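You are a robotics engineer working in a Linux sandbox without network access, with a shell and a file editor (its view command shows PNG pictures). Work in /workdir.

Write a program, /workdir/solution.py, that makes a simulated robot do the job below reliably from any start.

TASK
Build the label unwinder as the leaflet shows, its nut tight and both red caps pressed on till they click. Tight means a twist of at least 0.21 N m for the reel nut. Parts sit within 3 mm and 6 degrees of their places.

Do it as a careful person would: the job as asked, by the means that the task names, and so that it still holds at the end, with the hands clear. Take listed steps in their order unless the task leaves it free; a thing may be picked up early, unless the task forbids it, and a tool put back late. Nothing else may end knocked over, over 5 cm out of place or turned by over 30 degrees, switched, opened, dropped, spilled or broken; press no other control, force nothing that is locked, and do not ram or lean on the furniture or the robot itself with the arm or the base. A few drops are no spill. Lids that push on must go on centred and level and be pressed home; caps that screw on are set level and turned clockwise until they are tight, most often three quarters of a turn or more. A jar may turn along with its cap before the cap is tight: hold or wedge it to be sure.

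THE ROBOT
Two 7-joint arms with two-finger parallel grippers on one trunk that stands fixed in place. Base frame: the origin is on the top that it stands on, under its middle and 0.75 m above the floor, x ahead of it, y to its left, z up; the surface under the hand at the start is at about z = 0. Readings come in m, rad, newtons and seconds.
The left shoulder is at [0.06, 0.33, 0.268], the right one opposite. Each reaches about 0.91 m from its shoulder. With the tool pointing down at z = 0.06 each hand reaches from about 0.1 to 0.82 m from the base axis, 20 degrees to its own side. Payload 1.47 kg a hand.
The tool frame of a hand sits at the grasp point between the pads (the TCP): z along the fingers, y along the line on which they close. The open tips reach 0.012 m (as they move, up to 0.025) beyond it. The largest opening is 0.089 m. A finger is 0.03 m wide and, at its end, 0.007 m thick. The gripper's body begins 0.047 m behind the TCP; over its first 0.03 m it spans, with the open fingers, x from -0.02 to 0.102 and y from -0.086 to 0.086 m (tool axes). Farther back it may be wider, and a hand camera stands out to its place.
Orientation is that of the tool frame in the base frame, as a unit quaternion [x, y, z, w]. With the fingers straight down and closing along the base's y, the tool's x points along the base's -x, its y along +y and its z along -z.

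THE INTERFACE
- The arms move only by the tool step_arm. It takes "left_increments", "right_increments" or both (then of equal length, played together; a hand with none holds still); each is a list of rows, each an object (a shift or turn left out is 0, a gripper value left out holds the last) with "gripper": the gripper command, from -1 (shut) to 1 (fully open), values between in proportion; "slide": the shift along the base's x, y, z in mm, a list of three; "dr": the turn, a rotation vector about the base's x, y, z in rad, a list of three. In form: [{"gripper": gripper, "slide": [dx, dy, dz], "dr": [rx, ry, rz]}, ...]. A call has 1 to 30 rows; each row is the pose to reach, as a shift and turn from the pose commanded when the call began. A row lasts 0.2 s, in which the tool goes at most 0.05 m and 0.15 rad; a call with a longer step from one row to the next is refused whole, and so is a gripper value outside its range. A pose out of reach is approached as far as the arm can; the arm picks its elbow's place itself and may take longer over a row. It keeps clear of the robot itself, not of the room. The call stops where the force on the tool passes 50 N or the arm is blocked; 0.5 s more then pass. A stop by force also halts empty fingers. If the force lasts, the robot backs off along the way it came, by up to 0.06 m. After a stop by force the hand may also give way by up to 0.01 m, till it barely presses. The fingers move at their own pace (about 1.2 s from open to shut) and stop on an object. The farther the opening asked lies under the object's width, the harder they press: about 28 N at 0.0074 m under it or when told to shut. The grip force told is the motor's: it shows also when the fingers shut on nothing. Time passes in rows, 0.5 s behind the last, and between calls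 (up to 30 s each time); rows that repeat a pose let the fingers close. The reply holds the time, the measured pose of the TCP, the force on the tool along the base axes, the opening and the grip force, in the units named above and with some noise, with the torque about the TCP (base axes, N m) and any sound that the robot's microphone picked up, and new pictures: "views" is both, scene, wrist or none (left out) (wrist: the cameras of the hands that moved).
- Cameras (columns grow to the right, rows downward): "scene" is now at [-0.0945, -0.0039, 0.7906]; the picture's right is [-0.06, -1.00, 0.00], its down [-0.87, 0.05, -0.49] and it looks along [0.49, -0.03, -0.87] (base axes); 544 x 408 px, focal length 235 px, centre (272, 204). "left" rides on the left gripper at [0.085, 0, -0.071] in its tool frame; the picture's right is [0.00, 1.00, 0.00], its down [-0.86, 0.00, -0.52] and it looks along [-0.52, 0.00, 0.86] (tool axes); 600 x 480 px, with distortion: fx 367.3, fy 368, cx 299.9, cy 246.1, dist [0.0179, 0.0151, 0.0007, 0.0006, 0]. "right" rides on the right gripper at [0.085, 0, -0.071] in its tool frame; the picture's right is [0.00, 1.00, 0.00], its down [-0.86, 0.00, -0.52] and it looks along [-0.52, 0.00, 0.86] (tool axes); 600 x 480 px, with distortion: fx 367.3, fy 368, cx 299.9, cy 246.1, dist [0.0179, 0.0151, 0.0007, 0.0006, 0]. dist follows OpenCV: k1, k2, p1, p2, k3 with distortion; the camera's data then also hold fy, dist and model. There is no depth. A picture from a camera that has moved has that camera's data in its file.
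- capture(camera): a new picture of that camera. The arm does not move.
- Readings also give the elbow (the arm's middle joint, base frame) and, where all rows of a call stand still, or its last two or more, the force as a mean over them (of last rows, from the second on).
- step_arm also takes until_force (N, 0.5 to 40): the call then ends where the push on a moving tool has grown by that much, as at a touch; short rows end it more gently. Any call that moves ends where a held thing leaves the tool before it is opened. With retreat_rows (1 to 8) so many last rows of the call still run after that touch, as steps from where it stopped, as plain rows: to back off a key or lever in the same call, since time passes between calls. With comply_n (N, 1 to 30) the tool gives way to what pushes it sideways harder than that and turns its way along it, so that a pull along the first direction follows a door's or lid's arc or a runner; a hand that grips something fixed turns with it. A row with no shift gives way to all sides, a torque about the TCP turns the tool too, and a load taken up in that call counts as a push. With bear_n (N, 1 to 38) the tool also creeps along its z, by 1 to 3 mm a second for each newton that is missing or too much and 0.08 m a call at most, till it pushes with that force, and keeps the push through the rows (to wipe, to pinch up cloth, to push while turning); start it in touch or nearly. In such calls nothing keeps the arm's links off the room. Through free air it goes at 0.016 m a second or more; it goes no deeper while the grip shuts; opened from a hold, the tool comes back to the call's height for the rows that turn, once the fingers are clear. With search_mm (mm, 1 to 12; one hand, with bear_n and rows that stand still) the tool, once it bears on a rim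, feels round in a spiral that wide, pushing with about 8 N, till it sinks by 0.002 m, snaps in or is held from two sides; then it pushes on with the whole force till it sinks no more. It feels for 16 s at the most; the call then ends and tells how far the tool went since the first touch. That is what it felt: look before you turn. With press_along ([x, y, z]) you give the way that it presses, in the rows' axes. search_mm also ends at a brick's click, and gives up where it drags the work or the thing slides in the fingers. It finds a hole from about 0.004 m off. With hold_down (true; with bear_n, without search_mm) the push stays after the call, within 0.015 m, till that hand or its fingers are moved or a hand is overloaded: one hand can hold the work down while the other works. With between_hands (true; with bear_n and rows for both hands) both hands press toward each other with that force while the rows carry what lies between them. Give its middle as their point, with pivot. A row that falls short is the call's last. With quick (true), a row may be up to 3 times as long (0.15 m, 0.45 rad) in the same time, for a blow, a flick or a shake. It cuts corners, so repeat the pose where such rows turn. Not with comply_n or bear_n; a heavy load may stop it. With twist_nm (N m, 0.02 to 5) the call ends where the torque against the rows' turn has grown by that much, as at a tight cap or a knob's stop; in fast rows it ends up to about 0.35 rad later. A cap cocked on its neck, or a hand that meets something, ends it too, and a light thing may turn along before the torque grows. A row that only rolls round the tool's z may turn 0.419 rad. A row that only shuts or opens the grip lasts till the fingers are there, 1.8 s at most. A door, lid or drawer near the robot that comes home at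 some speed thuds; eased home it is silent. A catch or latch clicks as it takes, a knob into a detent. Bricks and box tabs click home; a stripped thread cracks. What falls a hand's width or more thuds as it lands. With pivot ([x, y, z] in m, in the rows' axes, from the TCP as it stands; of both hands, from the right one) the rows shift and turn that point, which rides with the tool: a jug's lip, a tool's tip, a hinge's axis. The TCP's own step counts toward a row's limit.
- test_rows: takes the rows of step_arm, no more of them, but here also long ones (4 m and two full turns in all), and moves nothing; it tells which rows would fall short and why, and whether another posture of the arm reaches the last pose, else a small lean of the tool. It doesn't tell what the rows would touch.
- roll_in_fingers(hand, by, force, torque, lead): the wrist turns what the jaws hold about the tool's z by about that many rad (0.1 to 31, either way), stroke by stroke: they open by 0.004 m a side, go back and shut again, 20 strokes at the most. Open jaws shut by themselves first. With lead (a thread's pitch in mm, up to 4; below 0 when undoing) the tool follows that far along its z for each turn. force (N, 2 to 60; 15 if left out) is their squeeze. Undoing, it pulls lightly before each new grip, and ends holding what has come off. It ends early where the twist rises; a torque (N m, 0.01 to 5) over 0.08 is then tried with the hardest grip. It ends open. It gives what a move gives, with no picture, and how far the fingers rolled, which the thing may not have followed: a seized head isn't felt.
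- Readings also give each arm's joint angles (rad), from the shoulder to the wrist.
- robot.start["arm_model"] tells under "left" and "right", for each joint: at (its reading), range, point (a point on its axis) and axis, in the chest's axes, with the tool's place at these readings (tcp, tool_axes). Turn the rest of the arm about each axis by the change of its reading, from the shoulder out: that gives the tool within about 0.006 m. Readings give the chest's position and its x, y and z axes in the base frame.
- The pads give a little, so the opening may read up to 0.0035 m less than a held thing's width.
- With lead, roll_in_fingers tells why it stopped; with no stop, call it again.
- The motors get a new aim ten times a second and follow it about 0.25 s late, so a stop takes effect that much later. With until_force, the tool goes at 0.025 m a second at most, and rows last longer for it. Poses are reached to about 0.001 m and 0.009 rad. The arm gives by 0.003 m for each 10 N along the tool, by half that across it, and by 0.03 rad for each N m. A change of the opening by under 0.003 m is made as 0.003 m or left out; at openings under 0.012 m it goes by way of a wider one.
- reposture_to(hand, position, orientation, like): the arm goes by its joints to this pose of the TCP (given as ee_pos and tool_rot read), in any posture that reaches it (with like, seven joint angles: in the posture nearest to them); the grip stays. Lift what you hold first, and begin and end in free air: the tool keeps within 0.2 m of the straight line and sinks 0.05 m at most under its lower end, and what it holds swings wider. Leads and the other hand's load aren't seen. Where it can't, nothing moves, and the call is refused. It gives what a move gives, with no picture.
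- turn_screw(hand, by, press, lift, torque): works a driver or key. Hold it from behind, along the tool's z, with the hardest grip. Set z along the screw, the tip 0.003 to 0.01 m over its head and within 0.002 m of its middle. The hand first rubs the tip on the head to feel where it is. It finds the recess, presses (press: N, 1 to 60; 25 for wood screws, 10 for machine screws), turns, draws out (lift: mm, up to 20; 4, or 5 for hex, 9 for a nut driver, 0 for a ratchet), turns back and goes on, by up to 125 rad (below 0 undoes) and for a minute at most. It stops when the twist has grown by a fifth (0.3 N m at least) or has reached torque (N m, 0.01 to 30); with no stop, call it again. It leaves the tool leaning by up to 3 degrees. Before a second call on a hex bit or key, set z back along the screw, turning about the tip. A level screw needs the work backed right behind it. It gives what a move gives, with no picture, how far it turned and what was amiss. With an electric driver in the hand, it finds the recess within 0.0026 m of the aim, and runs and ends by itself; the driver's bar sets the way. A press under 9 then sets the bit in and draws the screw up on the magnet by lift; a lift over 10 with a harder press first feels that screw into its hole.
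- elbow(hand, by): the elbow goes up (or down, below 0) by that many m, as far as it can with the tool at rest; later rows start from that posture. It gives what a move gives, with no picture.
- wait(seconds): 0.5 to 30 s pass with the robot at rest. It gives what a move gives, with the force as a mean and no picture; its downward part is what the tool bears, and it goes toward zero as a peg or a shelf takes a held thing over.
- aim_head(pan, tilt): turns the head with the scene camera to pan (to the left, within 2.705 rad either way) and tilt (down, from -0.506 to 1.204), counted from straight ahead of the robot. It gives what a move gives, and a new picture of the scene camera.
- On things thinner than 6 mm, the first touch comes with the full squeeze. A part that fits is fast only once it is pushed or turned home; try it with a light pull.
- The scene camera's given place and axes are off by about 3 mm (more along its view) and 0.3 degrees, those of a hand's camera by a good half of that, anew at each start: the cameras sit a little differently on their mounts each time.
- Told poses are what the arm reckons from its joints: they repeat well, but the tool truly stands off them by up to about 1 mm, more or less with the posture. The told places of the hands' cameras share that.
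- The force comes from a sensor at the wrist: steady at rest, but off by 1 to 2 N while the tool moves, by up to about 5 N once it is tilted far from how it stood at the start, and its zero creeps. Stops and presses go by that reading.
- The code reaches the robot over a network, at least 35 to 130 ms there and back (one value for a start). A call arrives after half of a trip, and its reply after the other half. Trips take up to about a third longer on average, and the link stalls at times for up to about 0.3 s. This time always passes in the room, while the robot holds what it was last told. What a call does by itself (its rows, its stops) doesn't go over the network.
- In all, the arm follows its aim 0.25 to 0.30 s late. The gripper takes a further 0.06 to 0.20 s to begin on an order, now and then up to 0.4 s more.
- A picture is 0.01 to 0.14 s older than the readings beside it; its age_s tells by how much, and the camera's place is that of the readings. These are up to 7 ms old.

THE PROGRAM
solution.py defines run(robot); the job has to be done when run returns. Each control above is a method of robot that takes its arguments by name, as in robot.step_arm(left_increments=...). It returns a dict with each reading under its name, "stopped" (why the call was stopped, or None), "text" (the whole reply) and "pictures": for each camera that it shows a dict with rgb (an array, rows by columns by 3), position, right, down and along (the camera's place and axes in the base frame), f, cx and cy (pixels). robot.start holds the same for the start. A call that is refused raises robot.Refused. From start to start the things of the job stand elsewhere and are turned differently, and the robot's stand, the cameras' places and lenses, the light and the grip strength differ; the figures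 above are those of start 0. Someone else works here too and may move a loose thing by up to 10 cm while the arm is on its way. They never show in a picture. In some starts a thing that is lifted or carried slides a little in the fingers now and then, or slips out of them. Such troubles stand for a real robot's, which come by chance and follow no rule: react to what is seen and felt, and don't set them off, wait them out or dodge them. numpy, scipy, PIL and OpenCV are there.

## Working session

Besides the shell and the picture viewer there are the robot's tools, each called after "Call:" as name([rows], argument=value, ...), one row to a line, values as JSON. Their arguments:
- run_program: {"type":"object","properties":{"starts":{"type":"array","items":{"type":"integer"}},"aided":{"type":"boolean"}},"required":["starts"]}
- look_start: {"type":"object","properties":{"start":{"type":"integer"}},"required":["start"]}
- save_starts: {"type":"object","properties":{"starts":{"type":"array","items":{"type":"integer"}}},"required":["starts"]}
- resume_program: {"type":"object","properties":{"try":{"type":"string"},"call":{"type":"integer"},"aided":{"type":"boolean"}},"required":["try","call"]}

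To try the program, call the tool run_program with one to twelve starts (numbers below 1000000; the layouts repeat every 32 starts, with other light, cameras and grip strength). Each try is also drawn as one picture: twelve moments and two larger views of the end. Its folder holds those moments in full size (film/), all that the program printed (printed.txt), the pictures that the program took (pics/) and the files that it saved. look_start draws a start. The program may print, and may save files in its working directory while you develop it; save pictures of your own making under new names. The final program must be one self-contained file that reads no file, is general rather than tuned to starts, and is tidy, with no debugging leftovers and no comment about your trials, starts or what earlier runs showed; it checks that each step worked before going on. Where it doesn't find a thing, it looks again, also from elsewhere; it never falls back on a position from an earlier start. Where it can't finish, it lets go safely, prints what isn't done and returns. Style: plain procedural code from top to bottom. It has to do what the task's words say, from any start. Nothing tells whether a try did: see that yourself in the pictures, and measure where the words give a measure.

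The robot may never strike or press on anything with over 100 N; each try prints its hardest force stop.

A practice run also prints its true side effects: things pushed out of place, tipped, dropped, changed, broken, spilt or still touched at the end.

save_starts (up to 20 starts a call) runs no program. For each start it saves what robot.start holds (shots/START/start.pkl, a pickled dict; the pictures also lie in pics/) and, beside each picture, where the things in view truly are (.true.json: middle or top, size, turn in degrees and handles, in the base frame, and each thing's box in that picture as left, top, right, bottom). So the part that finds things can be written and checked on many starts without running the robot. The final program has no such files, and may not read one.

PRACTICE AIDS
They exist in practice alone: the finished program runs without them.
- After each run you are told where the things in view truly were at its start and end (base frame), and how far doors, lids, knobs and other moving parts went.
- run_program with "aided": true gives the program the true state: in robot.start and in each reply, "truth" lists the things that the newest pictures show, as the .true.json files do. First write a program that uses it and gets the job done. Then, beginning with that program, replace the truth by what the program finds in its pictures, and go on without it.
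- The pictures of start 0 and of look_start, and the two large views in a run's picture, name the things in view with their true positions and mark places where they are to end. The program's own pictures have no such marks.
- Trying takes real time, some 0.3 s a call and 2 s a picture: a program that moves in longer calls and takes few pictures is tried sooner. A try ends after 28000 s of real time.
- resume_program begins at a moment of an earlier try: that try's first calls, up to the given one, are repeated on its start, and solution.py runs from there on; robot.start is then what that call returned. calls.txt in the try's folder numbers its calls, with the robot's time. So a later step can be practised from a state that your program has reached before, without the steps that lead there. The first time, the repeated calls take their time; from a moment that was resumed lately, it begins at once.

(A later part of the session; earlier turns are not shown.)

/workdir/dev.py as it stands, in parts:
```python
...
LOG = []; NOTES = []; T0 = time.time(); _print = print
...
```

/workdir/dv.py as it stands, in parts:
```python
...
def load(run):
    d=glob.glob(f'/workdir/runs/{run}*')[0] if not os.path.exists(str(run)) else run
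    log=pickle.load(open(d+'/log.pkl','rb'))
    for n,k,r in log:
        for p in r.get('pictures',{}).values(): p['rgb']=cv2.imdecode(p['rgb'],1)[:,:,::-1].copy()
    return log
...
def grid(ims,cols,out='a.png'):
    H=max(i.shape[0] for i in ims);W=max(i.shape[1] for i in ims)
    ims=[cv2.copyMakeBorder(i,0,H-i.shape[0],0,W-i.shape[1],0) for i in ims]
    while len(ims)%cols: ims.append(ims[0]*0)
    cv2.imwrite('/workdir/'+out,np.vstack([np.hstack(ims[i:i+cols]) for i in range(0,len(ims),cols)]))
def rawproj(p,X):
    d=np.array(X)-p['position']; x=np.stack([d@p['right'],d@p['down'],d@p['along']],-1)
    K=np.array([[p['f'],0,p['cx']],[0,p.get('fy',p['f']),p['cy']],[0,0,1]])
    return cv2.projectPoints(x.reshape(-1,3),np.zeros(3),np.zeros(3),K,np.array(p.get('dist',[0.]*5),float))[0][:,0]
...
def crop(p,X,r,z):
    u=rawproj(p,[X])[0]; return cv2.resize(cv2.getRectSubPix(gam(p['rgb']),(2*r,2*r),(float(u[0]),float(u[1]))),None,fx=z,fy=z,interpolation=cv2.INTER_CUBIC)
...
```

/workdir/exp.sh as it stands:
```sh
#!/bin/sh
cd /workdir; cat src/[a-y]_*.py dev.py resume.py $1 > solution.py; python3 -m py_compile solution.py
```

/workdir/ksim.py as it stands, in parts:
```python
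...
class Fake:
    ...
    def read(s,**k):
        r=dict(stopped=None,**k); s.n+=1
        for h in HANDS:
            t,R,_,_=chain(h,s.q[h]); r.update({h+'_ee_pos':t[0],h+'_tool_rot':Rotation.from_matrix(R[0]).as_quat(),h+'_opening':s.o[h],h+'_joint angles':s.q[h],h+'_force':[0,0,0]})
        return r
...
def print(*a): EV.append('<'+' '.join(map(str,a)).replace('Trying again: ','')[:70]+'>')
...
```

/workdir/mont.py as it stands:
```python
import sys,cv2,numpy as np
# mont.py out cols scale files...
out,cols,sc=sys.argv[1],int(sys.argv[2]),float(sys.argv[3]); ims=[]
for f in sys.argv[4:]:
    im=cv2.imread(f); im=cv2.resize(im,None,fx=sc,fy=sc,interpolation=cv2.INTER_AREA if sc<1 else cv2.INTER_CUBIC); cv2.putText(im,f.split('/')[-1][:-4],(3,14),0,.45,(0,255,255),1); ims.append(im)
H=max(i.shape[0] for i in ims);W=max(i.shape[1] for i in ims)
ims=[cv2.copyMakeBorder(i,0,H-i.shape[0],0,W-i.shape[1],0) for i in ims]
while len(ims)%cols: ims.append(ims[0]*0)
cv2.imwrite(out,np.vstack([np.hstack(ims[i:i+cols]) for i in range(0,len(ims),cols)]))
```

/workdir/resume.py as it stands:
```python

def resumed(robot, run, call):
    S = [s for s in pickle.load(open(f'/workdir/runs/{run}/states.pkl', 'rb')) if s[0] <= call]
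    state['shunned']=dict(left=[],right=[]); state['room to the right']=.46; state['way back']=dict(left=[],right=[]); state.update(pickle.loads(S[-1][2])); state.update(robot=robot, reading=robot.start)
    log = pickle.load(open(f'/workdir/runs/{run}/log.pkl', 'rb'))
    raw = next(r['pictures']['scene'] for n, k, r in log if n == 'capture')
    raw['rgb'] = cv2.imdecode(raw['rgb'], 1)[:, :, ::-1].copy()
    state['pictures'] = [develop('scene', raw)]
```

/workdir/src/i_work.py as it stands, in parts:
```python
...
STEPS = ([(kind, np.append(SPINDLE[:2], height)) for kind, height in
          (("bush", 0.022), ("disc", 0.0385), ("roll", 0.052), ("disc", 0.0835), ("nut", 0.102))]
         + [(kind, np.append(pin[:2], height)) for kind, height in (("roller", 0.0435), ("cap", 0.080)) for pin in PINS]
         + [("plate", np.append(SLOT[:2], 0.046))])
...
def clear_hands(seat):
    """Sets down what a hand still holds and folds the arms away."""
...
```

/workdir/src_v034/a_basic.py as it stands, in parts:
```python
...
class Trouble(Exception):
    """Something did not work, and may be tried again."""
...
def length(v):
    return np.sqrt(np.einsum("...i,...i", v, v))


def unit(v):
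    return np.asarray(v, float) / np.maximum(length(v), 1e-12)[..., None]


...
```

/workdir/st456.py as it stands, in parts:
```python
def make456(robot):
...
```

```bash
cd /workdir; md5sum solution.py
F=""; for d in runs/048_start*; do F="$F $(ls $d/pics/*.png | tail -1)"; done; python3 mont.py /tmp/m.png 4 0.53 $F; echo $F | sed 's/runs.048_start//g'
python3 - <<'E'
import numpy as np
D={465:((.279,-.062,-49),[(.246,-.024),(.247,-.025),(.301,-.122),(.326,-.068),(.366,-.119),(.246,-.025)]),
466:((.259,-.22,-154),[(.304,-.198),(.195,-.226),(.241,-.264),(.181,-.29)]),
468:((.245,-.034,-89),[(.245,.016),(.244,.016),(.278,-.069),(.224,-.095),(.275,-.134),(.224,-.094)]),
469:((.328,-.081,-137),[(.365,-.047),(.366,-.047),(.324,-.128),(.269,-.106),(.274,-.17),(.269,-.105)]),
471:((.32,-.173,62),[(.297,-.218),(.368,-.13),(.309,-.128),(.341,-.071),(.308,-.127)]),
472:((.327,-.126,-53),[(.297,-.087),(.297,-.086),(.347,-.187),(.374,-.135),(.411,-.189)]),
474:((.336,-.138,42),[(.3,-.171),(.299,-.171),(.396,-.114),(.341,-.091),(.391,-.05),(.299,-.172),(.395,-.114)]),
475:((.225,.079,-142),[(.265,.11),(.217,.033),(.165,.06),(.164,-.005),(.165,.059),(.218,.032)]),
477:((.275,-.221,-9),[(.225,-.213),(.225,-.212),(.314,-.195),(.33,-.252),(.378,-.208)]),
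478:((.273,-.058,168),[(.322,-.068),(.322,-.069),(.321,-.069),(.219,-.024),(.232,-.083),(.169,-.065),(.232,-.082)]),
487:((.324,-.143,-156),[(.369,-.122),(.37,-.122),(.26,-.147),(.306,-.186),(.245,-.21),(.305,-.186)]),
488:((.352,-.087,-43),[(.316,-.053),(.315,-.054),(.399,-.087),(.381,-.144),(.444,-.135),(.399,-.088),(.38,-.144)])}
S=np.array([(-.05,0),(.06,-.022),(.035,.032),(.1,.029)])
for k,((x,y,a),P) in D.items():
    c,s=np.cos(np.radians(a)),np.sin(np.radians(a)); L=(np.array(P)-[x,y])@np.array([[c,-s],[s,c]])
    print(k,'worst off seat %.1f mm'%(1000*np.linalg.norm(L[:,None]-S,axis=2).min(1).max()),end='; ')
E
```

```text
f2dd8daa19de770f58311bf993175b91  solution.py
465/pics/324_right.png 466/pics/489_right.png 468/pics/505_left.png 469/pics/363_right.png 471/pics/303_right.png 472/pics/357_right.png 474/pics/400_right.png 475/pics/390_right.png 477/pics/366_right.png 478/pics/339_left.png 487/pics/361_right.png 488/pics/335_right.png
465 worst off seat 1.1 mm; 466 worst off seat 0.8 mm; 468 worst off seat 0.9 mm; 469 worst off seat 1.4 mm; 471 worst off seat 1.2 mm; 472 worst off seat 1.5 mm; 474 worst off seat 1.2 mm; 475 worst off seat 1.0 mm; 477 worst off seat 1.3 mm; 478 worst off seat 1.1 mm; 487 worst off seat 1.1 mm; 488 worst off seat 1.4 mm; 
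```

View /tmp/m.png

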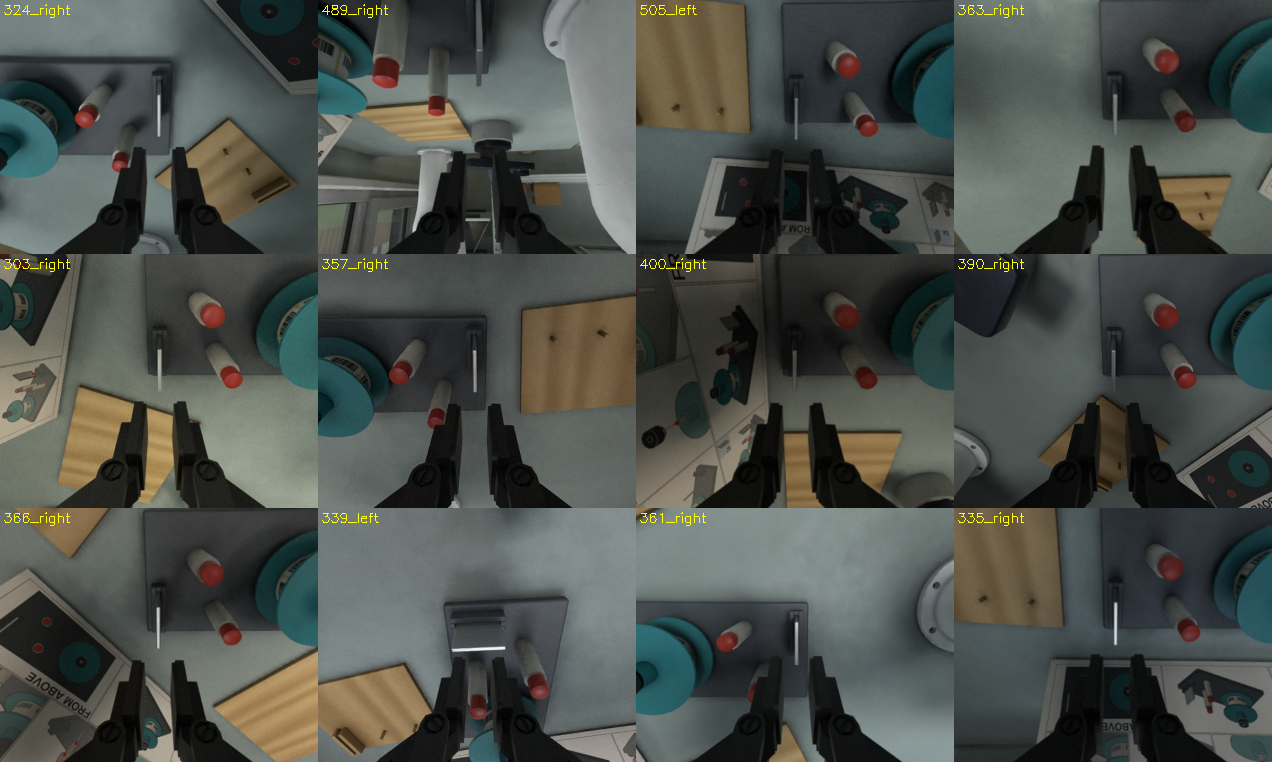

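```bash
cd /workdir && python3 - <<'E'
exec(open('/workdir/dv.py').read())
import json
ims=[]
for run,X in (('048_start466',[.304,-.198,.052]),('048_start488',[.316,-.053,.052])):
    C=[]
    for f in sorted(glob.glob(f'runs/{run}/pics/*.png')):
        if 'scene' in f: continue
        p=json.load(open(f[:-3]+'json')); d=np.array(X)-p['position']; u=rawproj(p,[X])[0]
        if d@p['along']>0 and length(d)<.3 and 60<u[0]<540 and 60<u[1]<420 and not (220<u[0]<380 and u[1]>260): C.append((f,p,abs(unit(d)[2])))
    C=sorted(C[len(C)*6//10:],key=lambda c:c[2])[:2]
    for f,p,_ in C:
        p['rgb']=cv2.imread(f)[:,:,::-1]; ims.append(crop(p,X,140,1)); print(f)
grid(ims,4)
E
cat > e10.py <<'E'
exec(open('/workdir/st456.py').read())
def set_down(hand, seat): raise Trouble('forced')
def _run(robot):
    make456(robot); clear_hands(STEPS[8][1])
    for n,k,r in LOG[1:]: print(n, np.array(r['right_ee_pos'])*1000, r['right_force'], r.get('heard'), str(r['stopped'])[:70])
E
./exp.sh e10.py
```

```text
runs/048_start466/pics/319_left.png
runs/048_start466/pics/272_left.png
runs/048_start488/pics/229_right.png
runs/048_start488/pics/276_right.png
```

View /workdir/a.png

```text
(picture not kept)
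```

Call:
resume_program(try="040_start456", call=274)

```text
start 456: the program ran to its end; ended at 708 s after 5 calls; force stops 0; side effects: none; picture: runs/049_start456/film.png
truly, at the start (base frame, m): unwinder base middle [0.352, -0.087, 0.054], turned -43.0 degrees; reel disc middle [0.156, 0.174, 0.019], turned -45.0 degrees; reel disc middle [0.241, 0.089, 0.019], turned -45.0 degrees; pickup label roll middle [0.087, 0.105, 0.029], turned -45.0 degrees; brass bush middle [0.131, 0.002, 0.012], turned -30.0 degrees; guide roller middle [0.513, -0.36, 0.036], turned -124.0 degrees; guide roller middle [0.417, -0.258, 0.036], turned -24.0 degrees; peel plate middle [0.597, -0.285, 0.038], turned -47.0 degrees; reel nut middle [0.511, -0.145, 0.012], turned 21.0 degrees; pin cap middle [0.622, -0.301, 0.016], turned 109.0 degrees; pin cap middle [0.497, -0.296, 0.016], turned -47.0 degrees; unwinder leaflet middle [0.49, 0.085, 0.133], turned -44.0 degrees; right window handle middle [0.519, 0.3, 0.527], turned to 0.0 degrees (shut 0.0, open 90.0); guide board middle [0.527, -0.268, 0.012], turned -47.0 degrees; reel board middle [0.17, 0.104, 0.004], turned -45.0 degrees
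truly, at the end (base frame, m): unwinder base middle [0.352, -0.088, 0.054], turned -43.0 degrees; reel disc middle [0.316, -0.054, 0.083], turned -54.0 degrees; reel disc middle [0.315, -0.054, 0.038], turned -62.0 degrees; guide roller middle [0.4, -0.088, 0.044], turned -46.0 degrees; guide roller middle [0.381, -0.145, 0.044], turned 116.0 degrees; peel plate middle [0.597, -0.285, 0.038], turned -47.0 degrees; reel nut middle [0.315, -0.053, 0.102], turned -46.0 degrees; pin cap middle [0.512, -0.1, 0.008], turned 30.0 degrees; pin cap middle [0.381, -0.145, 0.08], turned 68.0 degrees; right window handle middle [0.519, 0.3, 0.527], turned to 0.0 degrees (shut 0.0, open 90.0)
truly, parts that move: right window handle turns from 0 (shut) to 90 (open) degrees: 0 at the start, 0 to 0 on the way, 0 at the end
step_arm [ 504.2 -108.7   29.4] [0.0, 0.5, -0.3] None stopped in row 26 (right hand): the force on the tool changed by as mu
step_arm [ 504.1 -108.7   29.3] [-0.1, 0.6, -0.8] None None
step_arm [ 504.  -108.2  139.8] [-0.2, 0.1, -1.1] None None
reposture_to [446.3 -52.5 448.4] [0.0, 0.5, -0.7] None None
reposture_to [ 206.2 -229.5  654.8] [-0.3, 0.2, -0.7] None None
```

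```bash
cd /workdir && cp final_v2.py solution.py && md5sum solution.py runs/048_start488/solution.py && python3 -m py_compile solution.py && grep -n "open(\|pickle\|truth\|imread\|imwrite\|note(" solution.py; cat runs/048_start*/printed.txt | cut -c1-110 | sort | uniq -c
```

```text
f2dd8daa19de770f58311bf993175b91  solution.py
f2dd8daa19de770f58311bf993175b91  runs/048_start488/solution.py
     12 The unwinder is built.
      1 Trying again: no clear way for the left arm.
      1 Trying again: the bush has left the fingers.
      2 Trying again: the cap has left the fingers.
      1 Trying again: the disc did not go on.
      1 Trying again: the disc has left the fingers.
      1 Trying again: the fingers did not get round the cap.
      1 Trying again: the fingers did not get round the plate.
      1 Trying again: the fingers did not get round the roll.
      2 Trying again: the left arm did not get through: stopped (left hand): the held thing left the tool; the command
      1 Trying again: the nut has left the fingers.
      3 Trying again: the right arm did not get through: stopped (right hand): the held thing left the tool; the comma
      1 Trying again: the roll has left the fingers.
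      1 Trying again: the roll is not where it was.
```

```bash
cd /workdir && md5sum solution.py final_v2.py && wc -l solution.py && python3 -m py_compile solution.py && echo compiled && grep -nE "open\(|pickle|truth|imwrite|\.save\(|np\.load|imread" solution.py; sed -n 1,40p solution.py; ls -dt */ | head
```

```text
f2dd8daa19de770f58311bf993175b91  solution.py
f2dd8daa19de770f58311bf993175b91  final_v2.py
1843 solution.py
compiled
"""Builds the label unwinder: bush, disc, roll, disc, nut, two rollers, two caps and the peel plate."""
import functools
import itertools

import cv2
import numpy as np
from scipy.spatial.transform import Rotation

HANDS = ("left", "right")
UP = np.array([0.0, 0.0, 1.0])

# What is known at the moment: the robot, its last readings and the things found so far.
state = {}


class Trouble(Exception):
    """Something did not work, and may be tried again."""


class Failure(Exception):
    """The job cannot be finished."""


# ---------------------------------------------------------------- geometry

def length(v):
    return np.sqrt(np.einsum("...i,...i", v, v))


def unit(v):
    return np.asarray(v, float) / np.maximum(length(v), 1e-12)[..., None]


def turn(vector):
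    return Rotation.from_rotvec(vector).as_matrix()


def turn_between(start, end):
    return Rotation.from_matrix(end @ np.swapaxes(start, -1, -2)).as_rotvec()

__pycache__/
runs/
src_v034/
src_v032/
ks/
src_v030/
src/
src_v028/
src_v026/
src_v020/
```

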